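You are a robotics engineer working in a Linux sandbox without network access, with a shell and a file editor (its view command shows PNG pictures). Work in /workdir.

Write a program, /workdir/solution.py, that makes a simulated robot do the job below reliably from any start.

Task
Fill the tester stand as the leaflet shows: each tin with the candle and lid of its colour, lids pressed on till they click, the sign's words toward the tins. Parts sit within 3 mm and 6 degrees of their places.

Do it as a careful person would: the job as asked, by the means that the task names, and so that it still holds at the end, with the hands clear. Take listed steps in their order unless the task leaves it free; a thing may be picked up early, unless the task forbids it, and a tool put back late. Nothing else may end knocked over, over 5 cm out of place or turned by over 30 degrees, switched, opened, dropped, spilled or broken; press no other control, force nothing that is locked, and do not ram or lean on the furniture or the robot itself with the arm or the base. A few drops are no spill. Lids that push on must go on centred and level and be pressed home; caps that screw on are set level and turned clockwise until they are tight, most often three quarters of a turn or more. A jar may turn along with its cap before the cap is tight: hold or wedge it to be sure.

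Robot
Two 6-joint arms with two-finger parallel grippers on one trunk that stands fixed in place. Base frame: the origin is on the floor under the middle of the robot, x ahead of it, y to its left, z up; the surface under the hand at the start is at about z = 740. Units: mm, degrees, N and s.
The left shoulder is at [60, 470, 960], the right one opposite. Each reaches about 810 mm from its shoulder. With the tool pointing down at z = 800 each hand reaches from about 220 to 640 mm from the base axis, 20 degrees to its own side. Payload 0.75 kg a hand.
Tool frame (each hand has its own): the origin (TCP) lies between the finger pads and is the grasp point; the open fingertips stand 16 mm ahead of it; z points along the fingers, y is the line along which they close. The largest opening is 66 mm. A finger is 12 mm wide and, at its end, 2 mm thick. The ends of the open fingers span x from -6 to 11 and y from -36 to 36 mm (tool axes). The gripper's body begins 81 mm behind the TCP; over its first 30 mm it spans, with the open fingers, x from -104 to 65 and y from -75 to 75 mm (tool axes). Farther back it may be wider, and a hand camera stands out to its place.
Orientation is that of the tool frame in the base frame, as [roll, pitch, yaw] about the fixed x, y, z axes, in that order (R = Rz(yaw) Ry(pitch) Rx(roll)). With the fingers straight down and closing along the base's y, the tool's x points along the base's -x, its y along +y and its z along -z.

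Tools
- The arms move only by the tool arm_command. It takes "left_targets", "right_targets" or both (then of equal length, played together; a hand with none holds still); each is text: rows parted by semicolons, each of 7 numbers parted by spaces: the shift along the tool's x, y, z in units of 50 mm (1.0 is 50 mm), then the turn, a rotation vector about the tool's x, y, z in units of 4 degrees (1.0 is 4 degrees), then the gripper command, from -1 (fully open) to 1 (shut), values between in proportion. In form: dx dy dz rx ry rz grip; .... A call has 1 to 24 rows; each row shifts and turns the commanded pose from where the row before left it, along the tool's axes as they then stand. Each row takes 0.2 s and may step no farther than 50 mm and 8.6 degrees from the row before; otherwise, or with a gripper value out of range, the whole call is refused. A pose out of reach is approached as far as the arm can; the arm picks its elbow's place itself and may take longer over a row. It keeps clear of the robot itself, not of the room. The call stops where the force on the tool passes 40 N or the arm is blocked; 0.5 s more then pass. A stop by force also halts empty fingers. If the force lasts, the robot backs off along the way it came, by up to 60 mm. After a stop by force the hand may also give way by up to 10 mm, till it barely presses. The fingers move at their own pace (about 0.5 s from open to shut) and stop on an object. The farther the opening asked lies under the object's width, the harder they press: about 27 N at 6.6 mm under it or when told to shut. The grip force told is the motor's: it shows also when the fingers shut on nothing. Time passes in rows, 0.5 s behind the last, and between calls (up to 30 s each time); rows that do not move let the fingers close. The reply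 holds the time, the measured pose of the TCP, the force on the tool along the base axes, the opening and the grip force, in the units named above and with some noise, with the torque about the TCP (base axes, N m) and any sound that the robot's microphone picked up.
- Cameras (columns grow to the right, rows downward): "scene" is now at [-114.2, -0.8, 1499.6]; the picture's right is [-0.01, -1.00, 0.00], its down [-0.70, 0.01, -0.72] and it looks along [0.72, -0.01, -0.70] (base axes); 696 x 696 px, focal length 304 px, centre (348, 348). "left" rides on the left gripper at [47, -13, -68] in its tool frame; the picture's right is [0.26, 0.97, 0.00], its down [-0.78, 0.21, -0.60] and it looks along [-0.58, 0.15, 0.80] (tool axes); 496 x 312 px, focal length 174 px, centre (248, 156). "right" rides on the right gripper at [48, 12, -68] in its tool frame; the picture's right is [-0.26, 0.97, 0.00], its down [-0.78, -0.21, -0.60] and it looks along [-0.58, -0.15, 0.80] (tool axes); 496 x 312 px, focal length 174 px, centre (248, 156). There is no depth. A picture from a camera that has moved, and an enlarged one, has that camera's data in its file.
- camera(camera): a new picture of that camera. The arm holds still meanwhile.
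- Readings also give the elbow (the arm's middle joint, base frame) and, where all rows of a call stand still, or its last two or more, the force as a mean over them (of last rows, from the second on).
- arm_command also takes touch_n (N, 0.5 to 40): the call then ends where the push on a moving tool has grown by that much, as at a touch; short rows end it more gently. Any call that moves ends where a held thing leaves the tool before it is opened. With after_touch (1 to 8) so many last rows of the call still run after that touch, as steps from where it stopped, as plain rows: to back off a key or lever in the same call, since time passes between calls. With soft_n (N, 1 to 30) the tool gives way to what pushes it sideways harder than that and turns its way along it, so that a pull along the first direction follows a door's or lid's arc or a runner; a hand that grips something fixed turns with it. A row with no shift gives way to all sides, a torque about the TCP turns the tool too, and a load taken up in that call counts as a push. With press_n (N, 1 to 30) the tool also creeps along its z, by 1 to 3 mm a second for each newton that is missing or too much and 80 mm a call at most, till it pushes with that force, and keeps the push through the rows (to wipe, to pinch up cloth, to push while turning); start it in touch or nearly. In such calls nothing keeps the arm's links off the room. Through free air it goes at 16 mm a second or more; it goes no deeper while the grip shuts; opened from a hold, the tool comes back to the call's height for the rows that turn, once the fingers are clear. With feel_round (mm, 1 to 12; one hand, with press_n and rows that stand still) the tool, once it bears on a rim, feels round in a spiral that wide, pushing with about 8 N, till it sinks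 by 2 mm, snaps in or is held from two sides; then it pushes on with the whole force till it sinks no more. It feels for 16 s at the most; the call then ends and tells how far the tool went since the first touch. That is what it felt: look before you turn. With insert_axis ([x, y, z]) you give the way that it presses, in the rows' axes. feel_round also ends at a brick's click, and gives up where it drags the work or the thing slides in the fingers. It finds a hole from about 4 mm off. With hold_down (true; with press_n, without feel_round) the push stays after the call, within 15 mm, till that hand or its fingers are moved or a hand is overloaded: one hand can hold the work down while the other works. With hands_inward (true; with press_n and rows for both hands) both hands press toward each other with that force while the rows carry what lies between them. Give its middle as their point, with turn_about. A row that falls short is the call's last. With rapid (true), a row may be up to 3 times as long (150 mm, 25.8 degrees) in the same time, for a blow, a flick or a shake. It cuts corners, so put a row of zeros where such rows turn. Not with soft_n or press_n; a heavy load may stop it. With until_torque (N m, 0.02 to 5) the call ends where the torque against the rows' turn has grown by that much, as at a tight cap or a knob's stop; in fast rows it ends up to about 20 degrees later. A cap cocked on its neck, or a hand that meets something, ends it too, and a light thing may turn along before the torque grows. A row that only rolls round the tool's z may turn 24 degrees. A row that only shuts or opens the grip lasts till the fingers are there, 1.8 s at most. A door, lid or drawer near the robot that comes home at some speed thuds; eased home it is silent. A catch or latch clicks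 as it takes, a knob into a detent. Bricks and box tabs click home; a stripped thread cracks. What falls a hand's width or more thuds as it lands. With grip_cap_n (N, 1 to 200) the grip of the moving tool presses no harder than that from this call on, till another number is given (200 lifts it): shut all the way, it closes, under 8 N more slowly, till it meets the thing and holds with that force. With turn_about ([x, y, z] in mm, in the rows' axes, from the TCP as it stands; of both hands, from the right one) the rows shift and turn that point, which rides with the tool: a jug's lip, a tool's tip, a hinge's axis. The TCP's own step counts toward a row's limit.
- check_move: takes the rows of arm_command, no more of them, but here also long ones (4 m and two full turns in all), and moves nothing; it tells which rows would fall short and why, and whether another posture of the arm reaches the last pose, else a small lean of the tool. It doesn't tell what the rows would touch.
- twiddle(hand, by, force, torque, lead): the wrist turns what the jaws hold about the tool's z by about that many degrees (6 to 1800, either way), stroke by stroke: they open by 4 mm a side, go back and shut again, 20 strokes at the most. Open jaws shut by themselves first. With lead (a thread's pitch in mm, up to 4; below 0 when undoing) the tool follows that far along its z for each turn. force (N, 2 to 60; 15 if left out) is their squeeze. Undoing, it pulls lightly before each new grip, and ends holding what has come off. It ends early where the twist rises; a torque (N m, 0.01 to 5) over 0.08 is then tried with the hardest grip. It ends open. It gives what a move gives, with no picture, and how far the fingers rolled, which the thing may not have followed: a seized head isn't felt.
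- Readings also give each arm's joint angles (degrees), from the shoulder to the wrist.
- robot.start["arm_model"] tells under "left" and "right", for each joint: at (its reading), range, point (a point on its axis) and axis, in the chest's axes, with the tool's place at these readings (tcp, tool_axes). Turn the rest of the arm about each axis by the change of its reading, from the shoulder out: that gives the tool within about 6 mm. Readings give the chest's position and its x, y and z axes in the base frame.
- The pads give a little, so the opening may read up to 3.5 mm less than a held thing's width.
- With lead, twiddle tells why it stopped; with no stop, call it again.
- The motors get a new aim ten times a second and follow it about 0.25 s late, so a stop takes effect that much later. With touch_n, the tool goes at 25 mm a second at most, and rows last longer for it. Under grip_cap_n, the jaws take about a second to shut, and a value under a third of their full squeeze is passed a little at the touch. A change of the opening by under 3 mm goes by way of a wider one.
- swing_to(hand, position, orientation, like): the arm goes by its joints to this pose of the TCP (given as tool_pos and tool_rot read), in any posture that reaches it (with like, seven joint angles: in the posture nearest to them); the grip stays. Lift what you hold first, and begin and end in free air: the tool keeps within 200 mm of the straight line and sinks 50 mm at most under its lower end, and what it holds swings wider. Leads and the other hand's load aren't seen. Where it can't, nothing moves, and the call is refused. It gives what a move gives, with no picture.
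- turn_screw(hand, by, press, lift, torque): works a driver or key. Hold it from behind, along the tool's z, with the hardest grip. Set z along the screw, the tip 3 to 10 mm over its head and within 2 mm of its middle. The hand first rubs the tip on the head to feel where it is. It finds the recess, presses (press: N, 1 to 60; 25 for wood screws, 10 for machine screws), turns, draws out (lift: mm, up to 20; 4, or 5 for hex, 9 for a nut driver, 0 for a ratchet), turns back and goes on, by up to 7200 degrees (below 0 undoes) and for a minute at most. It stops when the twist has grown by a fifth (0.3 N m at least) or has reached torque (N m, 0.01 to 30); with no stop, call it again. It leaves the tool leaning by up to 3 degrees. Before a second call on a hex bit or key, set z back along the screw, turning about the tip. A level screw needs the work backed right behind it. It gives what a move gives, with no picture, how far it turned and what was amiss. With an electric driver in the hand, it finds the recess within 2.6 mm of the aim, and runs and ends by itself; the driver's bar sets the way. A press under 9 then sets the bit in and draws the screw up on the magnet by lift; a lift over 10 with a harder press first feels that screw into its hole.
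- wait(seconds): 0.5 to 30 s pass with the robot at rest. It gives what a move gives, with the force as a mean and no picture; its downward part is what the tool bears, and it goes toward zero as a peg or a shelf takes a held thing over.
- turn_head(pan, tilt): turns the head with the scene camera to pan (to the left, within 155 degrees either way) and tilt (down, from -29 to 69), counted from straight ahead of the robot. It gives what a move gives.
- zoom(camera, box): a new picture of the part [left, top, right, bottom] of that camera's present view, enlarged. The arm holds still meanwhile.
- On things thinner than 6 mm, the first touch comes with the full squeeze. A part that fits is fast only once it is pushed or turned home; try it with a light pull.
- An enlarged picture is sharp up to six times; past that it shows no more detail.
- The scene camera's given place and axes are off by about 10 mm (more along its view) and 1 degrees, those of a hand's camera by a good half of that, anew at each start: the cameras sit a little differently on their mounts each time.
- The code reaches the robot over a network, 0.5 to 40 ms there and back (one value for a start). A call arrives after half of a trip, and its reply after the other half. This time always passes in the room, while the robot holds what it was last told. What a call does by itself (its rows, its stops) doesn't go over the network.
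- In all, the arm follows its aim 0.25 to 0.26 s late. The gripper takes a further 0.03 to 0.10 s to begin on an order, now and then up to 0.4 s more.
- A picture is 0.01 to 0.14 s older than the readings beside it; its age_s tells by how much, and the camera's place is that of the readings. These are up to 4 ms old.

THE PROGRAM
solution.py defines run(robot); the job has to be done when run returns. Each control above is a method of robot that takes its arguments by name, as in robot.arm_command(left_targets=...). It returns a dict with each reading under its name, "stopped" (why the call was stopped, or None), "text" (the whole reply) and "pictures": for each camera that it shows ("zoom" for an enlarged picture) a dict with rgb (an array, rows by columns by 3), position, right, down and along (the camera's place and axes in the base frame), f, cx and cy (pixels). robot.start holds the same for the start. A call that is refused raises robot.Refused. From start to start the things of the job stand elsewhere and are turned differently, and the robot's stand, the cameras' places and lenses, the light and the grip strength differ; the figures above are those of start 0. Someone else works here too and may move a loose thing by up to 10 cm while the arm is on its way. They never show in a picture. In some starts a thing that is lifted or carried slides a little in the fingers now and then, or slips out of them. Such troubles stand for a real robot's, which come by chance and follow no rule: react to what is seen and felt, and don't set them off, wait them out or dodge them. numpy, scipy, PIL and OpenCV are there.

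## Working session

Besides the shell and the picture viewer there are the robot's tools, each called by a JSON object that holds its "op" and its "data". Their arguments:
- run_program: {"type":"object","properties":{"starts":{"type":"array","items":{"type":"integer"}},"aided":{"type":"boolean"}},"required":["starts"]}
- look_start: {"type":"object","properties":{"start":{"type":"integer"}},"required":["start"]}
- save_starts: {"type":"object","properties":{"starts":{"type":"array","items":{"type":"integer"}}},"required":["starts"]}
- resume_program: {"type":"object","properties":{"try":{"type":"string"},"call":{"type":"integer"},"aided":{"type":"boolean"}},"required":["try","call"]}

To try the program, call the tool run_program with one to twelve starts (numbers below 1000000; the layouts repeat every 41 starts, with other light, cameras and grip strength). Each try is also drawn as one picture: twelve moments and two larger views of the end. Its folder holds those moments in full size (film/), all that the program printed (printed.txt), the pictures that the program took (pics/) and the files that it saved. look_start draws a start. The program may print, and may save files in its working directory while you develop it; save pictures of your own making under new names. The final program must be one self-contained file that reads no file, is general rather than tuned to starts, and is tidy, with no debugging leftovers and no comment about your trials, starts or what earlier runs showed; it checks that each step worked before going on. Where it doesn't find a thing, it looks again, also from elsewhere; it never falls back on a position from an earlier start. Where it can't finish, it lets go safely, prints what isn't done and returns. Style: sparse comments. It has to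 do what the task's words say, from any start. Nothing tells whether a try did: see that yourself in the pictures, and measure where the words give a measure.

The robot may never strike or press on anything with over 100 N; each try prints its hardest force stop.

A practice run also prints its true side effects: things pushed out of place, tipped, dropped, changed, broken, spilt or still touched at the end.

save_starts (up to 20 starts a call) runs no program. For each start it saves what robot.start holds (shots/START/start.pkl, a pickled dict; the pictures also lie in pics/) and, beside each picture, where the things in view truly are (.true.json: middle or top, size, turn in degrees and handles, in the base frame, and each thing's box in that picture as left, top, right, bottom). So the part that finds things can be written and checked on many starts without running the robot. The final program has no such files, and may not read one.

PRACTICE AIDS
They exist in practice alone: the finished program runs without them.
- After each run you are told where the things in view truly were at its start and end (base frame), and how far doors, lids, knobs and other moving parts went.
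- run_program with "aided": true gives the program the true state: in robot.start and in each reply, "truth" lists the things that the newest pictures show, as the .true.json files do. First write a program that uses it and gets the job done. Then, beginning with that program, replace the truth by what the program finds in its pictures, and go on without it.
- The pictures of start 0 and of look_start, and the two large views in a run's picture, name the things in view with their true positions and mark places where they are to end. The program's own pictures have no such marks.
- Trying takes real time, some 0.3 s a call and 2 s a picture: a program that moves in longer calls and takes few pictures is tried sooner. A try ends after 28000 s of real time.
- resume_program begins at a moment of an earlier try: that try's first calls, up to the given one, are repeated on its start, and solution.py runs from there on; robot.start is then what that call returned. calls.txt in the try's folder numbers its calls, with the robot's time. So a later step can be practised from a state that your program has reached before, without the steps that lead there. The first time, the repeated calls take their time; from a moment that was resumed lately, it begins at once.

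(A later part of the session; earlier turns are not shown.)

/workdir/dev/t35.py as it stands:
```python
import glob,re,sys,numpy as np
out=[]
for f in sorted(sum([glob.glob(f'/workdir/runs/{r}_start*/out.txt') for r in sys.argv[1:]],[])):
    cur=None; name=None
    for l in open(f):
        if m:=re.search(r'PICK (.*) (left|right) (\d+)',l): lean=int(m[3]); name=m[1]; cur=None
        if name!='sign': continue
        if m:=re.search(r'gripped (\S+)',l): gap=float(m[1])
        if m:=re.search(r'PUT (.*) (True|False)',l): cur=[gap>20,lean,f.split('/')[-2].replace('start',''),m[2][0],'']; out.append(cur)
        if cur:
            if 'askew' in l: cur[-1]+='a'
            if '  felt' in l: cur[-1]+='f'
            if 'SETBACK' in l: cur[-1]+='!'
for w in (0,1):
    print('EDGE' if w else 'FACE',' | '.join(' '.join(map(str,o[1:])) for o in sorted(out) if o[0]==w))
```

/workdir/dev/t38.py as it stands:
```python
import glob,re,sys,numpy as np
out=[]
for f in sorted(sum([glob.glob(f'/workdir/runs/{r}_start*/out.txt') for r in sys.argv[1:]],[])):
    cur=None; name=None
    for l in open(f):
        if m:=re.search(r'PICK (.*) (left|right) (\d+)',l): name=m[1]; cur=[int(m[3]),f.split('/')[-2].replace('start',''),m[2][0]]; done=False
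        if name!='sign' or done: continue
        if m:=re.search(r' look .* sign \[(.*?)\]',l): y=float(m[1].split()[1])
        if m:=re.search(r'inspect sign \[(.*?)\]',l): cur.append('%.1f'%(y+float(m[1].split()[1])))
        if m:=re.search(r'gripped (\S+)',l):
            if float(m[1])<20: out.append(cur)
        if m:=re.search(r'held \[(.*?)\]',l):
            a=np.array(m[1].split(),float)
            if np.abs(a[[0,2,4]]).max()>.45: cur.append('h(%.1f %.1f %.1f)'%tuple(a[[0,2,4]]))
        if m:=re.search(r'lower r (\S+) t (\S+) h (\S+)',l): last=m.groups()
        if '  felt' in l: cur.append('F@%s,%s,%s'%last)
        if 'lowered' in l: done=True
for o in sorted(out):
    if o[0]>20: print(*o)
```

{"op": "run_program", "data": {"starts": [102,57,43,44,19,56], "aided": true}}

```text
start 102: the program ran to its end; ended at 105 s after 83 calls; force stops 0; side effects: none; picture: runs/038_start102/film.png
truly, at the start (base frame, mm): tester stand middle [550.0, -8.0, 761.0], turned 21.0 degrees; pink tester tin middle [657.0, 158.0, 764.0], turned 179.0 degrees; pink tester candle middle [625.0, 287.0, 764.0], turned 33.0 degrees; purple tester tin middle [361.0, 218.0, 763.0], turned 131.0 degrees; purple tester candle middle [495.0, 456.0, 755.0], turned -120.0 degrees; green tester tin middle [525.0, 263.0, 767.0], turned 103.0 degrees; green tester candle middle [336.0, 59.0, 755.0], turned -175.0 degrees; scent sign middle [465.0, -138.0, 786.0], turned -90.0 degrees; pink tester lid middle [469.0, -211.0, 755.0], turned -178.0 degrees; purple tester lid middle [536.0, 132.0, 755.0], turned -140.0 degrees; green tester lid middle [516.0, -366.0, 746.0], turned -150.0 degrees; grey kit board middle [515.0, 30.0, 752.0], turned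 -90.0 degrees
truly, at the end (base frame, mm): tester stand middle [550.0, -8.0, 761.0], turned 21.0 degrees; pink tester tin middle [657.0, 158.0, 764.0], turned 179.0 degrees; pink tester candle middle [625.0, 287.0, 764.0], turned 33.0 degrees; purple tester tin middle [361.0, 218.0, 763.0], turned 131.0 degrees; purple tester candle middle [495.0, 456.0, 755.0], turned -120.0 degrees; green tester tin middle [525.0, 263.0, 767.0], turned 103.0 degrees; green tester candle middle [336.0, 59.0, 755.0], turned -175.0 degrees; scent sign middle [538.0, 25.0, 794.0], turned 21.0 degrees; pink tester lid middle [469.0, -211.0, 755.0], turned -178.0 degrees; purple tester lid middle [536.0, 132.0, 755.0], turned -140.0 degrees; green tester lid middle [516.0, -366.0, 746.0], turned -150.0 degrees; brown shipping carton left bottom flap middle [390.0, -660.0, 749.0], turned to 0.0 degrees (shut 90.0, open 0.0); brown shipping carton front bottom flap middle [386.0, -695.0, 742.0], turned to 0.0 degrees (shut 90.0, open 0.0); brown shipping carton left wall middle [480.0, -660.0, 749.0], turned to 2.0 degrees (shut 90.0, open 0.0); brown shipping carton middle [480.0, -695.0, 742.0], turned -90.0 degrees; purple t-shirt middle [565.0, 702.0, 773.0], its own corners (two of the hem, then the upper outer ends) [[539.0, 658.0, 775.0], [530.0, 681.0, 741.0], [572.0, 742.0, 741.0], [590.0, 585.0, 751.0]], the middle of its top edge [628.0, 695.0, 742.0], 18% lying open
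truly, parts that move: brown shipping carton left bottom flap turns from 90 (shut) to 0 (open) degrees: 0 at the start, 0 to 0 on the way, 0 at the end; brown shipping carton front bottom flap turns from 90 (shut) to 0 (open) degrees: 0 at the start, 0 to 0 on the way, 0 at the end; brown shipping carton left wall turns from 90 (shut) to 0 (open) degrees: 2 at the start, 2 to 2 on the way, 2 at the end; brown shipping carton left top flap turns from 90 (shut) to 0 (open) degrees: 0 at the start, 0 to 0 on the way, 0 at the end
Not in place: pink tin, purple tin, green tin, pink candle, purple candle, green candle, pink lid, purple lid, green lid

start 57: the program ran to its end; ended at 52 s after 47 calls; force stops 0; side effects: none; picture: runs/038_start57/film.png
truly, at the start (base frame, mm): tester stand middle [546.0, 60.0, 761.0], turned -81.0 degrees; pink tester tin middle [567.0, 234.0, 767.0], turned -93.0 degrees; pink tester candle middle [335.0, 131.0, 763.0], turned 95.0 degrees; purple tester tin middle [570.0, 459.0, 758.0], turned 6.0 degrees; purple tester candle middle [415.0, 162.0, 764.0], turned 10.0 degrees; green tester tin middle [408.0, 300.0, 767.0], turned -98.0 degrees; green tester candle middle [428.0, 69.0, 764.0], turned 41.0 degrees; scent sign middle [411.0, -95.0, 786.0], turned -93.0 degrees; pink tester lid middle [481.0, -178.0, 755.0], turned 60.0 degrees; purple tester lid middle [317.0, 40.0, 752.0], turned -99.0 degrees; green tester lid middle [315.0, -118.0, 752.0], turned 61.0 degrees; grey kit board middle [468.0, 71.0, 752.0], turned -93.0 degrees; tester stand leaflet middle [762.0, 126.0, 873.0], turned -87.0 degrees
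truly, at the end (base frame, mm): tester stand middle [545.0, 60.0, 761.0], turned -81.0 degrees; pink tester tin middle [567.0, 234.0, 767.0], turned -93.0 degrees; pink tester candle middle [335.0, 131.0, 763.0], turned 96.0 degrees; purple tester tin middle [570.0, 459.0, 758.0], turned 6.0 degrees; purple tester candle middle [415.0, 162.0, 764.0], turned 10.0 degrees; green tester tin middle [408.0, 301.0, 767.0], turned -98.0 degrees; green tester candle middle [428.0, 70.0, 764.0], turned 41.0 degrees; scent sign middle [581.0, 66.0, 794.0], turned -80.0 degrees; pink tester lid middle [480.0, -178.0, 755.0], turned 60.0 degrees; purple tester lid middle [317.0, 40.0, 752.0], turned -99.0 degrees; green tester lid middle [315.0, -118.0, 752.0], turned 61.0 degrees; brown shipping carton left bottom flap middle [340.0, -610.0, 749.0], turned to 0.0 degrees (shut 90.0, open 0.0); brown shipping carton front bottom flap middle [336.0, -645.0, 742.0], turned to 0.0 degrees (shut 90.0, open 0.0); brown shipping carton left wall middle [430.0, -610.0, 749.0], turned to 2.0 degrees (shut 90.0, open 0.0); brown shipping carton middle [430.0, -645.0, 742.0], turned -90.0 degrees; brown shipping carton back bottom flap middle [336.0, -815.0, 752.0], turned to 0.0 degrees (shut 90.0, open 0.0)
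truly, parts that move: brown shipping carton left bottom flap turns from 90 (shut) to 0 (open) degrees: 0 at the start, 0 to 0 on the way, 0 at the end; brown shipping carton front bottom flap turns from 90 (shut) to 0 (open) degrees: 0 at the start, 0 to 0 on the way, 0 at the end; brown shipping carton left wall turns from 90 (shut) to 0 (open) degrees: 2 at the start, 2 to 2 on the way, 2 at the end; brown shipping carton back bottom flap turns from 90 (shut) to 0 (open) degrees: 0 at the start, 0 to 0 on the way, 0 at the end
Not in place: pink tin, purple tin, green tin, pink candle, purple candle, green candle, pink lid, purple lid, green lid

start 43: the program ran to its end; ended at 67 s after 44 calls; force stops 0; side effects: none; picture: runs/038_start43/film.png
truly, at the start (base frame, mm): tester stand middle [490.0, 30.0, 761.0], turned -90.0 degrees; pink tester tin middle [696.0, 297.0, 758.0], turned 65.0 degrees; pink tester candle middle [536.0, 406.0, 755.0], turned 156.0 degrees; purple tester tin middle [517.0, 293.0, 767.0], turned -105.0 degrees; purple tester candle middle [352.0, 132.0, 764.0], turned 178.0 degrees; green tester tin middle [590.0, 166.0, 767.0], turned -101.0 degrees; green tester candle middle [316.0, 322.0, 760.0], turned -132.0 degrees; scent sign middle [415.0, -138.0, 786.0], turned -90.0 degrees; pink tester lid middle [329.0, 41.0, 754.0], turned -131.0 degrees; purple tester lid middle [470.0, -150.0, 755.0], turned -5.0 degrees; green tester lid middle [336.0, -176.0, 755.0], turned 129.0 degrees; grey kit board middle [465.0, 30.0, 752.0], turned -90.0 degrees; tester stand leaflet middle [770.0, 22.0, 873.0], turned -79.0 degrees
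truly, at the end (base frame, mm): tester stand middle [491.0, 31.0, 761.0], turned -92.0 degrees; pink tester tin middle [696.0, 297.0, 758.0], turned 65.0 degrees; pink tester candle middle [536.0, 406.0, 755.0], turned 156.0 degrees; purple tester tin middle [517.0, 293.0, 767.0], turned -105.0 degrees; purple tester candle middle [352.0, 133.0, 764.0], turned 178.0 degrees; green tester tin middle [590.0, 166.0, 767.0], turned -101.0 degrees; green tester candle middle [315.0, 322.0, 760.0], turned -131.0 degrees; scent sign middle [528.0, 29.0, 794.0], turned -92.0 degrees; pink tester lid middle [328.0, 42.0, 754.0], turned -131.0 degrees; purple tester lid middle [470.0, -150.0, 755.0], turned -5.0 degrees; green tester lid middle [336.0, -176.0, 755.0], turned 129.0 degrees; brown shipping carton left bottom flap middle [340.0, -660.0, 749.0], turned to 0.0 degrees (shut 90.0, open 0.0); brown shipping carton front bottom flap middle [336.0, -695.0, 742.0], turned to 0.0 degrees (shut 90.0, open 0.0); brown shipping carton left wall middle [430.0, -660.0, 749.0], turned to 2.0 degrees (shut 90.0, open 0.0); brown shipping carton middle [430.0, -695.0, 742.0], turned -90.0 degrees; purple t-shirt middle [515.0, 702.0, 773.0], its own corners (two of the hem, then the upper outer ends) [[489.0, 658.0, 775.0], [480.0, 681.0, 741.0], [522.0, 742.0, 741.0], [540.0, 585.0, 751.0]], the middle of its top edge [578.0, 695.0, 742.0], 18% lying open
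truly, parts that move: brown shipping carton left bottom flap turns from 90 (shut) to 0 (open) degrees: 0 at the start, 0 to 0 on the way, 0 at the end; brown shipping carton front bottom flap turns from 90 (shut) to 0 (open) degrees: 0 at the start, 0 to 0 on the way, 0 at the end; brown shipping carton left wall turns from 90 (shut) to 0 (open) degrees: 2 at the start, 2 to 2 on the way, 2 at the end; brown shipping carton left top flap turns from 90 (shut) to 0 (open) degrees: 0 at the start, 0 to 0 on the way, 0 at the end
Not in place: pink tin, purple tin, green tin, pink candle, purple candle, green candle, pink lid, purple lid, green lid

start 44: the program ran to its end; ended at 66 s after 47 calls; force stops 0; side effects: none; picture: runs/038_start44/film.png
truly, at the start (base frame, mm): tester stand middle [540.0, -20.0, 761.0], turned -90.0 degrees; pink tester tin middle [417.0, 79.0, 767.0], turned -77.0 degrees; pink tester candle middle [334.0, 160.0, 755.0], turned 7.0 degrees; purple tester tin middle [633.0, -95.0, 767.0], turned 173.0 degrees; purple tester candle middle [610.0, 289.0, 764.0], turned -165.0 degrees; green tester tin middle [639.0, 194.0, 767.0], turned 148.0 degrees; green tester candle middle [502.0, 309.0, 760.0], turned -132.0 degrees; scent sign middle [465.0, -188.0, 786.0], turned -90.0 degrees; pink tester lid middle [448.0, -383.0, 746.0], turned -102.0 degrees; purple tester lid middle [435.0, -43.0, 755.0], turned 35.0 degrees; green tester lid middle [371.0, -157.0, 752.0], turned 75.0 degrees; grey kit board middle [515.0, -20.0, 752.0], turned -90.0 degrees
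truly, at the end (base frame, mm): tester stand middle [540.0, -20.0, 761.0], turned -90.0 degrees; pink tester tin middle [417.0, 79.0, 767.0], turned -77.0 degrees; pink tester candle middle [334.0, 160.0, 755.0], turned 7.0 degrees; purple tester tin middle [633.0, -95.0, 767.0], turned 173.0 degrees; purple tester candle middle [610.0, 289.0, 764.0], turned -165.0 degrees; green tester tin middle [639.0, 194.0, 767.0], turned 148.0 degrees; green tester candle middle [502.0, 309.0, 760.0], turned -132.0 degrees; scent sign middle [577.0, -19.0, 794.0], turned -90.0 degrees; pink tester lid middle [448.0, -383.0, 746.0], turned -102.0 degrees; purple tester lid middle [435.0, -43.0, 755.0], turned 35.0 degrees; green tester lid middle [371.0, -157.0, 752.0], turned 75.0 degrees; brown shipping carton left bottom flap middle [390.0, -710.0, 749.0], turned to 0.0 degrees (shut 90.0, open 0.0); brown shipping carton front bottom flap middle [386.0, -745.0, 742.0], turned to 0.0 degrees (shut 90.0, open 0.0); brown shipping carton left wall middle [480.0, -710.0, 749.0], turned to 2.0 degrees (shut 90.0, open 0.0); purple t-shirt middle [565.0, 652.0, 773.0], its own corners (two of the hem, then the upper outer ends) [[539.0, 608.0, 775.0], [530.0, 631.0, 741.0], [572.0, 692.0, 741.0], [590.0, 535.0, 751.0]], the middle of its top edge [628.0, 645.0, 742.0], 18% lying open; brown shipping carton left top flap middle [570.0, -710.0, 749.0], turned to 0.0 degrees (shut 90.0, open 0.0)
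truly, parts that move: brown shipping carton left bottom flap turns from 90 (shut) to 0 (open) degrees: 0 at the start, 0 to 0 on the way, 0 at the end; brown shipping carton front bottom flap turns from 90 (shut) to 0 (open) degrees: 0 at the start, 0 to 0 on the way, 0 at the end; brown shipping carton left wall turns from 90 (shut) to 0 (open) degrees: 2 at the start, 2 to 2 on the way, 2 at the end; brown shipping carton left top flap turns from 90 (shut) to 0 (open) degrees: 0 at the start, 0 to 0 on the way, 0 at the end
Not in place: pink tin, purple tin, green tin, pink candle, purple candle, green candle, pink lid, purple lid, green lid

start 19: the program ran to its end; ended at 58 s after 49 calls; force stops 0; side effects: none; picture: runs/038_start19/film.png
truly, at the start (base frame, mm): tester stand middle [490.0, -20.0, 761.0], turned -90.0 degrees; pink tester tin middle [590.0, 133.0, 767.0], turned 17.0 degrees; pink tester candle middle [327.0, 267.0, 762.0], turned -174.0 degrees; purple tester tin middle [460.0, 199.0, 767.0], turned -24.0 degrees; purple tester candle middle [506.0, 388.0, 755.0], turned -149.0 degrees; green tester tin middle [339.0, 151.0, 767.0], turned -89.0 degrees; green tester candle middle [295.0, 68.0, 755.0], turned -136.0 degrees; scent sign middle [415.0, -188.0, 786.0], turned -90.0 degrees; pink tester lid middle [367.0, -310.0, 755.0], turned -99.0 degrees; purple tester lid middle [371.0, -31.0, 755.0], turned 37.0 degrees; green tester lid middle [338.0, -192.0, 755.0], turned 121.0 degrees; grey kit board middle [465.0, -20.0, 752.0], turned -90.0 degrees
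truly, at the end (base frame, mm): tester stand middle [490.0, -20.0, 761.0], turned -90.0 degrees; pink tester tin middle [590.0, 133.0, 767.0], turned 17.0 degrees; pink tester candle middle [327.0, 267.0, 762.0], turned -174.0 degrees; purple tester tin middle [460.0, 199.0, 767.0], turned -24.0 degrees; purple tester candle middle [506.0, 388.0, 755.0], turned -149.0 degrees; green tester tin middle [339.0, 151.0, 767.0], turned -89.0 degrees; green tester candle middle [295.0, 68.0, 755.0], turned -136.0 degrees; scent sign middle [526.0, -19.0, 794.0], turned -90.0 degrees; pink tester lid middle [367.0, -310.0, 755.0], turned -99.0 degrees; purple tester lid middle [371.0, -31.0, 755.0], turned 37.0 degrees; green tester lid middle [338.0, -192.0, 755.0], turned 121.0 degrees; brown shipping carton left bottom flap middle [340.0, -710.0, 749.0], turned to 0.0 degrees (shut 90.0, open 0.0); brown shipping carton front bottom flap middle [336.0, -745.0, 742.0], turned to 0.0 degrees (shut 90.0, open 0.0); purple t-shirt middle [515.0, 652.0, 773.0], its own corners (two of the hem, then the upper outer ends) [[489.0, 608.0, 775.0], [480.0, 631.0, 741.0], [522.0, 692.0, 741.0], [540.0, 535.0, 751.0]], the middle of its top edge [578.0, 645.0, 742.0], 18% lying open; brown shipping carton left wall middle [430.0, -710.0, 749.0], turned to 2.0 degrees (shut 90.0, open 0.0); brown shipping carton middle [430.0, -745.0, 742.0], turned -90.0 degrees
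truly, parts that move: brown shipping carton left bottom flap turns from 90 (shut) to 0 (open) degrees: 0 at the start, 0 to 0 on the way, 0 at the end; brown shipping carton front bottom flap turns from 90 (shut) to 0 (open) degrees: 0 at the start, 0 to 0 on the way, 0 at the end; brown shipping carton left wall turns from 90 (shut) to 0 (open) degrees: 2 at the start, 2 to 2 on the way, 2 at the end
Not in place: pink tin, purple tin, green tin, pink candle, purple candle, green candle, pink lid, purple lid, green lid

start 56: the program ran to its end; ended at 52 s after 48 calls; force stops 0; side effects: none; picture: runs/038_start56/film.png
truly, at the start (base frame, mm): tester stand middle [468.0, 34.0, 761.0], turned -91.0 degrees; pink tester tin middle [329.0, 103.0, 767.0], turned -139.0 degrees; pink tester candle middle [400.0, 364.0, 760.0], turned -91.0 degrees; purple tester tin middle [297.0, 259.0, 763.0], turned -138.0 degrees; purple tester candle middle [573.0, 142.0, 764.0], turned 76.0 degrees; green tester tin middle [392.0, 272.0, 767.0], turned -167.0 degrees; green tester candle middle [541.0, 290.0, 764.0], turned 76.0 degrees; scent sign middle [390.0, -133.0, 786.0], turned -91.0 degrees; pink tester lid middle [565.0, -279.0, 751.0], turned 166.0 degrees; purple tester lid middle [330.0, -101.0, 755.0], turned -14.0 degrees; green tester lid middle [387.0, -356.0, 746.0], turned 56.0 degrees; grey kit board middle [443.0, 34.0, 752.0], turned -91.0 degrees
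truly, at the end (base frame, mm): tester stand middle [468.0, 34.0, 761.0], turned -91.0 degrees; pink tester tin middle [329.0, 103.0, 767.0], turned -139.0 degrees; pink tester candle middle [400.0, 364.0, 760.0], turned -91.0 degrees; purple tester tin middle [297.0, 259.0, 763.0], turned -138.0 degrees; purple tester candle middle [573.0, 142.0, 764.0], turned 76.0 degrees; green tester tin middle [392.0, 272.0, 767.0], turned -167.0 degrees; green tester candle middle [541.0, 290.0, 764.0], turned 76.0 degrees; scent sign middle [504.0, 32.0, 794.0], turned -91.0 degrees; pink tester lid middle [565.0, -279.0, 751.0], turned 166.0 degrees; purple tester lid middle [330.0, -101.0, 755.0], turned -14.0 degrees; green tester lid middle [387.0, -356.0, 746.0], turned 56.0 degrees; brown shipping carton left bottom flap middle [340.0, -710.0, 749.0], turned to 0.0 degrees (shut 90.0, open 0.0); brown shipping carton front bottom flap middle [336.0, -745.0, 742.0], turned to 0.0 degrees (shut 90.0, open 0.0); brown shipping carton left wall middle [430.0, -710.0, 749.0], turned to 2.0 degrees (shut 90.0, open 0.0); purple t-shirt middle [515.0, 652.0, 773.0], its own corners (two of the hem, then the upper outer ends) [[489.0, 608.0, 775.0], [480.0, 631.0, 741.0], [522.0, 692.0, 741.0], [540.0, 535.0, 751.0]], the middle of its top edge [578.0, 645.0, 742.0], 18% lying open; brown shipping carton middle [430.0, -745.0, 742.0], turned -90.0 degrees
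truly, parts that move: brown shipping carton left bottom flap turns from 90 (shut) to 0 (open) degrees: 0 at the start, 0 to 0 on the way, 0 at the end; brown shipping carton front bottom flap turns from 90 (shut) to 0 (open) degrees: 0 at the start, 0 to 0 on the way, 0 at the end; brown shipping carton left wall turns from 90 (shut) to 0 (open) degrees: 2 at the start, 2 to 2 on the way, 2 at the end
Not in place: pink tin, purple tin, green tin, pink candle, purple candle, green candle, pink lid, purple lid, green lid
```

```bash
cd /workdir/dev; python3 st.py 038; python3 t38.py 038; python3 t35.py 038; wc -l ../src/*
```

```text
038_start19 48 calls; like [0.85, 0.85, 0.86] | 28 held[2.7 0.2 2.1 -0.2 0.7 -0.3]0.91
038_start43 43 calls; like [0.85, 0.86, 0.87] | 35 felt 3.8 -0.3 h0.3
038_start44 46 calls; like [0.8, 0.8, 0.8] | 37 felt 0.1 -1.6 h1.2
038_start56 47 calls; like [0.86, 0.86, 0.86] | 
038_start57 46 calls; like [0.82, 0.82, 0.82] | 
038_start102 82 calls; like [0.79, 0.79, 0.81] | 27 relay sign
35 038_19 r 0.1 0.5 -1.1 h(2.7 2.1 0.7)
40 038_102 r -0.4 0.1 -1.6 h(-1.2 -0.0 0.4)
40 038_56 l 0.2 -0.5 0.6 h(-1.9 -0.7 -1.0)
40 038_57 l 0.6 -0.4 0.3 h(-1.0 -0.1 0.6)
45 038_43 l -0.1 0.0 0.0 h(-0.8 -0.0 0.3) F@1.0,0.2,11.6
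50 038_44 r -0.9 -0.2 -3.0 h(-1.1 0.0 0.8) F@0.4,-0.4,12.3
FACE 10 038_102 F a | 35 038_19 T a | 40 038_102 T a | 40 038_56 T a | 40 038_57 T a | 45 038_43 T af | 50 038_44 T af
EDGE 
  120 ../src/a_base.py
  274 ../src/b_things.py
  200 ../src/c_vision.py
  272 ../src/d_scene.py
  158 ../src/e_kit.py
  199 ../src/f_arm.py
  249 ../src/g_hand.py
  103 ../src/h_plan.py
  308 ../src/i_job.py
   59 ../src/y_debug.py
 1942 total
```

```bash
cd /workdir/src; cat i_job.py
```

```text
def upward(T, point=(0, 0, 0)):
    """A pose at a point of T whose z axis is the way in and out."""
    return pose(apply(T, point), align(EZ, way_up(T)))


class Job:
    def __init__(self, kit, hands):
        self.kit, self.hands, self.busy = kit, hands, None
        self.troubles = Setback, kit.robot.Refused
        for hand in hands:
            hand.kit = kit

    def use(self, hand):
        """Only one hand is over the board at a time."""
        if self.busy not in (hand, None):
            self.busy.opening = FULL_GAP
            self.busy.travel(self.busy.home)
        self.busy = hand
        if hand and not hand.calibrated:
            hand.calibrate()

    def visit(self, p, distance):
        """Points the hand that reaches it best at a point, and returns it; or None if neither can."""
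        hand = min(self.hands, key=lambda h: h.facing(p, distance)[0] + (h is not self.busy))
        if hand.facing(p, distance)[0] == np.inf:
            return None
        self.use(hand)
        hand.opening = FULL_GAP
        hand.travel(hand.facing(p, distance)[1])
        return hand

    def survey(self):
        self.kit.survey([block for hand in self.hands for block in hand.screens()])

    def check_place(self, part):
        if hand := self.visit(apply(self.kit.place_of(part)[0], part.height * EZ), 45):
            self.finish(hand, part)

    def scout(self, part):
        """Looks for a part with the hands out of the way, then with their cameras:
        at its place, where its colour shows, and all over the board."""
        kit = self.kit
        note('SCOUT', part.name)  #DBG
        if self.busy:
            self.use(None)
            self.survey()
        if part.state == LOST:
            self.check_place(part)
        lookouts = [(p, 70) for p in kit.traces_of(part, kit.scene, kit.screens)]
        lookouts += [(p, 140) for p in apply(kit.board.T, [(x, y, 0) for x in (-300, -100, 100, 300) for y in (-110, 110)])]
        for p, distance in lookouts:
            if part.state == LOST and (hand := self.visit(p, distance)):
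                kit.find_tumbled(part, hand.look()[0], finger_blocks(hand.tool, hand.gap))

    def sight(self, hand, part):
        """Finds a loose part from close by. Returns how far it is from where it was thought to be."""
        kit, before = self.kit, part.T
        view, _ = hand.look(part)
        if not hand.inspect(view, part, [(part.T, kit.play(part, 3)), *resting_poses(part, kit.board)]):
            kit.doubt(part)
            raise Setback(f'the {part.name} is no longer where it was')
        if part.tumbled and part.kind in MARKED_FACES:
            match_face(view, part, finger_blocks(hand.tool, hand.gap) + kit.obstacles([kit.board, part]))
        if part is kit.sign and kit.holder and norm(part.p - kit.holder.p) < 12 and angle(part.axis, EZ) < 3:
            kit.holder.T = part.T
        return norm(offset(part.T, before))

    def pick(self, hand, part, grasp):
        """Returns False where the part lies otherwise than the grasp was planned for."""
        note('PICK', part.name, hand.side, round(angle(grasp[:3, 2], -EZ)))  #DBG
        pinch, width = apply(grasp, PINCH), width_across(part, grasp)
        depth = apply(inv(upward(part.T, pinch)) @ part.T, part.points)[:, 2].max()
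        hand.opening = min(width + 22, FULL_GAP)
        hand.travel(shifted(part.T @ grasp, (depth + 35) * way_up(part.T)))
        if self.sight(hand, part) > 10:
            return False
        hand.line(shifted(part.T @ grasp, (depth + 12) * way_up(part.T)), 6)
        if self.sight(hand, part) > 5:
            return False
        aim = upward(part.T, pinch)
        if not (hand.line_up(aim, PINCH, depth + 5, 2, 7) and hand.line_up(aim, PINCH, 0.3, 1.5, 7)):
            if norm(hand.miss(aim, PINCH)) > 4:
                raise Setback(f'the fingers do not get round the {part.name}')
        if part.kind == 'sign' and not upright(part.T):
            hand.lower(aim, PINCH, -1.5, 2)
        if self.sight(hand, part) > 5:
            raise Setback(f'the {part.name} has moved under the fingers')
        hand.held, hand.held_width, hand.in_hand = part, width, inv(hand.tool) @ part.T
        hand.in_hand[1, 3] -= apply(hand.in_hand, pinch)[1]
        self.kit.mark(part, HELD)
        hand.grip(0)
        note('  gripped', hand.gap, apply(hand.in_hand, pinch) - PINCH)  #DBG
        if not (hand.grips() and width - 5 < hand.gap < width + 2):
            self.let_go(hand, LOST, part.T)
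            raise Setback(f'the fingers did not close on the {part.name}')
        hand.line(shifted(hand.tool, 28 * aim[:3, 2]), 6)
        hand.look()
        return True

    def let_go(self, hand, state, T):
        hand.grip(max(hand.gap, hand.held_width - 1) + 8)
        self.kit.mark(hand.held, state, T)
        hand.held = None

    def put(self, hand, part, grasp, spot):
        """Sets the held part into its place, or down at a spot."""
        kit, final = self.kit, spot is None
        note('PUT', part.name, final)  #DBG
        entry = kit.place_of(part)[1] if final else HOLDER_DEPTH * (part.kind == 'sign' and upright(spot))

        def place():
            return kit.place_of(part)[0] if final else spot

        def tool_at(height):
            T = place()
            R = T[:3, :3] @ grasp[:3, :3] @ hand.in_hand[:3, :3]
            R = T if part.kind == 'sign' else align(R[:, 2], T[:3, 2]) @ R
            return pose(T[:3, 3] + height * way_up(T), R) @ inv(hand.in_hand)

        def look():
            fit = hand.look(kit.stand if final else None)[1]
            if final and not fit.found(kit.stand):
                raise Setback('the stand is no longer where it was')

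        hand.travel(tool_at(entry + 28))
        look()
        for attempt in range(4):
            hand.line(tool_at(entry + 12), 5)
            look()
            aim, foot = upward(place()), hand.in_hand[:3, 3]
            askew = norm(offset(hand.tool, tool_at(0))[3:])
            note('  askew', offset(hand.tool, tool_at(0))[3:])  #DBG
            if not entry or askew < 2 + attempt and hand.line_up(aim, foot, entry + 3, 0.8 + 0.2 * attempt):
                if self.insert(hand, part, aim, entry):
                    break
            hand.line(shifted(hand.tool, (entry + 28 - hand.miss(aim, foot)[1]) * aim[:3, 2]), 5)
        else:
            raise Setback(f'the {part.name} does not go in')
        self.let_go(hand, SEATED if final else LOOSE, place())
        part.clicked = part.kind == 'lid' and 'snap' in hand.sounds
        hand.line(shifted(hand.tool, (GRIP_DEPTH[part.kind] + 25) * aim[:3, 2]), 6)
        if final:
            self.finish(hand, part)

    def insert(self, hand, part, aim, entry):
        """Lowers the part till it bears, a candle till the fingers are at the tin's rim.
        Tells whether it has gone in."""
        foot, hand.sounds = hand.in_hand[:3, 3], ''
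        if entry and part.kind == 'candle':
            fingers = apply(inv(hand.in_hand), hand_points(hand.gap)[0])
            free = fingers[norm(fingers[:, :2]) < 40, 2].min(initial=part.height)
            return hand.lower(aim, foot, entry + 1 - free, 3.5) < entry - np.clip(free - 4, 2, 5)
        height = hand.lower(aim, foot, -4, 3.5)
        if not entry:
            return True
        push = 12 if part.kind == 'lid' else 7
        if 2 < height < entry - 2.5:
            height = hand.lower(aim, foot, -4, push)
        if height > 4.5 and 'snap' not in hand.sounds:
            hand.feel_in(-aim[:3, 2])
            height = hand.miss(aim, foot)[1]
            note('  felt', hand.rt, height)  #DBG
        if height < 4.5 and part.kind == 'lid':
            hand.lower(aim, foot, -4, push)
        note('  lowered', round(height, 1), hand.sounds)  #DBG
        return height < 4.5 or 'snap' in hand.sounds

    def finish(self, hand, part):
        """Looks whether the part sits in its place, and presses it home if need be."""
        kit = self.kit
        for presses in range(3):
            kit.mark(part, SEATED, kit.place_of(part)[0])
            if part is kit.sign:
                hand.leave_plane(part.T)
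            view, _ = hand.look(kit.stand)
            place = part.T
            guesses = [(place, spread([1.5, 1.5, 0.2], 0.1)), (place, spread(3, [4, 4, 1]))]
            found = hand.inspect(view, part, guesses[:2 - part.clicked])
            height = kit.above_seat(part)
            note('  CHECK', part.name, found, kit.misfit)  #DBG
            if not found or height == np.inf:
                break
            home = height < (6 if part.kind == 'candle' else 2)
            if home and (part.clicked or presses == 2 or part.kind != 'lid'):
                aside = apply(inv(place), part.p) * [1, 1, 0]
                part.T = place @ pose(unit(aside) * min(norm(aside), 0.6))
                return
            if presses < 2:
                self.press(hand, part)
        kit.mark(part, LOOSE if found else LOST)

    def press(self, hand, part):
        """Pushes on the middle of a part with the shut fingers."""
        note('PRESS', part.name)  #DBG
        aim = upward(part.T, part.height * EZ)
        corners = finger_section(0, 0, 1)[::2]
        tip = corners[(apply(hand.tool, corners) @ aim[:3, 2]).argmin()]
        hand.opening, hand.sounds = 1, ''
        hand.line(shifted(hand.tool, apply(aim, 16 * EZ) - apply(hand.tool, tip)), 5)
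        hand.line_up(aim, tip, 6, 1.5)
        hand.lower(aim, tip, -5 - self.kit.above_seat(part), 16 if part.kind == 'lid' else 5)
        hand.line(shifted(hand.tool, 30 * aim[:3, 2]), 6)
        hand.grip(FULL_GAP)
        part.clicked |= part.kind == 'lid' and 'snap' in hand.sounds

    def back_off(self):
        """Clears the scene camera's view after a setback."""
        hand = self.busy
        if hand.held and not hand.grips():
            self.kit.mark(hand.held, LOST)
            hand.held = None
        if hand.tool[2, 3] < 900:
            hand.line(shifted(hand.tool, 35 * EZ), 6)
        if hand.held:
            hand.travel(hand.facing(apply(self.kit.board.T, [-np.sign(hand.shoulder[1]) * 250, -30, 0]), 130)[1])
        else:
            self.use(None)

    def attempt(self, step, *args):
        """Runs a step and tells whether it went well; if not, backs off."""
        try:
            step(*args)
            return True
        except self.troubles as trouble:
            print(f'Setback: {trouble}')
            note('SETBACK', trouble)  #DBG
        for _ in range(3 if self.busy else 0):
            with contextlib.suppress(*self.troubles):
                self.back_off()
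                break
        return False

    def advance(self, part):
        kit = self.kit
        self.survey()
        if part.state == LOST:
            self.scout(part)
        if part.state == LOOSE and kit.above_seat(part) < np.inf:
            self.check_place(part)
        if part.state == LOST:
            raise Setback(f'the {part.name} is not in sight')
        if part.state != SEATED and kit.ready_for(part):
            leg = Planner(kit, self.hands, part).first_leg()
            if not leg:
                if part.state == LOOSE:
                    kit.doubt(part)
                raise Setback(f'no hand can take the {part.name} to its place')
            hand, take, put, spot = leg
            reliable = hand.calibrated
            self.use(hand)
            if part.state == HELD or reliable and self.pick(hand, part, take):
                self.put(hand, part, put, spot)

    def set_down(self, part):
        self.put(self.busy, part, *Planner(self.kit, self.hands, part).way_down())

    def work_on(self, part):
        """Goes on till the part is in its place or too much has gone wrong, and leaves the hand empty."""
        patience = 16
        while patience > 0 and part.state != SEATED and self.kit.ready_for(part):
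            patience -= 1 if self.attempt(self.advance, part) else 3
        for _ in range(3):
            if part.state == HELD:
                self.attempt(self.set_down, part)
        if part.state == HELD:
            self.attempt(self.let_go, self.busy, LOST, part.T)

    def fill(self):
        """Takes the leaflet's steps in order, each from the farthest pocket to the nearest."""
        kit = self.kit
        reach = {colour: min(norm(apply(kit.stand.T, [*p, 0]) - hand.shoulder) for hand in self.hands)
                 for colour, p in POCKETS.items()}
        rounds = [kit.rounds[kind, colour] for kind in SIZES for colour in sorted(reach, key=reach.get, reverse=True)]
        rounds = [p for p in rounds if p.kind in globals().get('ONLY', [p.kind])]  #DBG
        for _ in range(3):
            for part in rounds + [kit.sign]:
                self.work_on(part)
            self.attempt(self.use, None)
            self.attempt(self.survey)
            if kit.having(SEATED) == kit.parts:
                return
            if _CALLS[0] > 700: return  #DBG


def find_kit(robot):
    pan, tilt = robot.start['head pan, tilt']
    for k, (aside, down) in enumerate(((0, 0), (0, 10), (20, 5), (-20, 5), (0, -10))):
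        with contextlib.suppress(Setback, robot.Refused):
            if k:
                robot.turn_head(pan=pan + aside, tilt=tilt + down)
            return Kit(robot)
    raise Setback('the kit board and the stand are not in sight')


def run(robot):
    robot = Counted(robot)  #DBG
    hands = [Hand(robot, side) for side in ('left', 'right')]
    try:
        for hand in hands:
            hand.swing(hand.home)
        kit = find_kit(robot)
    except (Setback, robot.Refused) as trouble:
        print(f'Nothing is done: {trouble}')
        return
    Job(kit, hands).fill()
    if missing := kit.having(LOST, LOOSE, HELD):
        print('Not in place:', ', '.join(part.name for part in missing))
    trace_picture(kit.zoom(kit.stand.p, 150), [], 'end')  #DBG
```

```bash
cd /workdir/dev; python3 build.py; wc -l ../solution.py; cat build.py
```

```text
1961 lines
1960 ../solution.py
import glob,sys
def text(debug):
    out=[]
    for f in sorted(glob.glob('/workdir/src/*.py')):
        if 'debug' in f and not debug: continue
        L=[l for l in open(f).read().rstrip('\n').split('\n') if debug or '#DBG' not in l]
        out.append('\n'.join(L))
    return '\n\n\n'.join(out)+'\n'
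if __name__=='__main__':
    t=text('final' not in sys.argv)
    for a in sys.argv[1:]:
        if a.endswith('.py'): t+='\n\n'+open(a).read()
    open('/workdir/solution.py','w').write(t); compile(t,'s','exec'); print(len(t.split('\n')),'lines')
```

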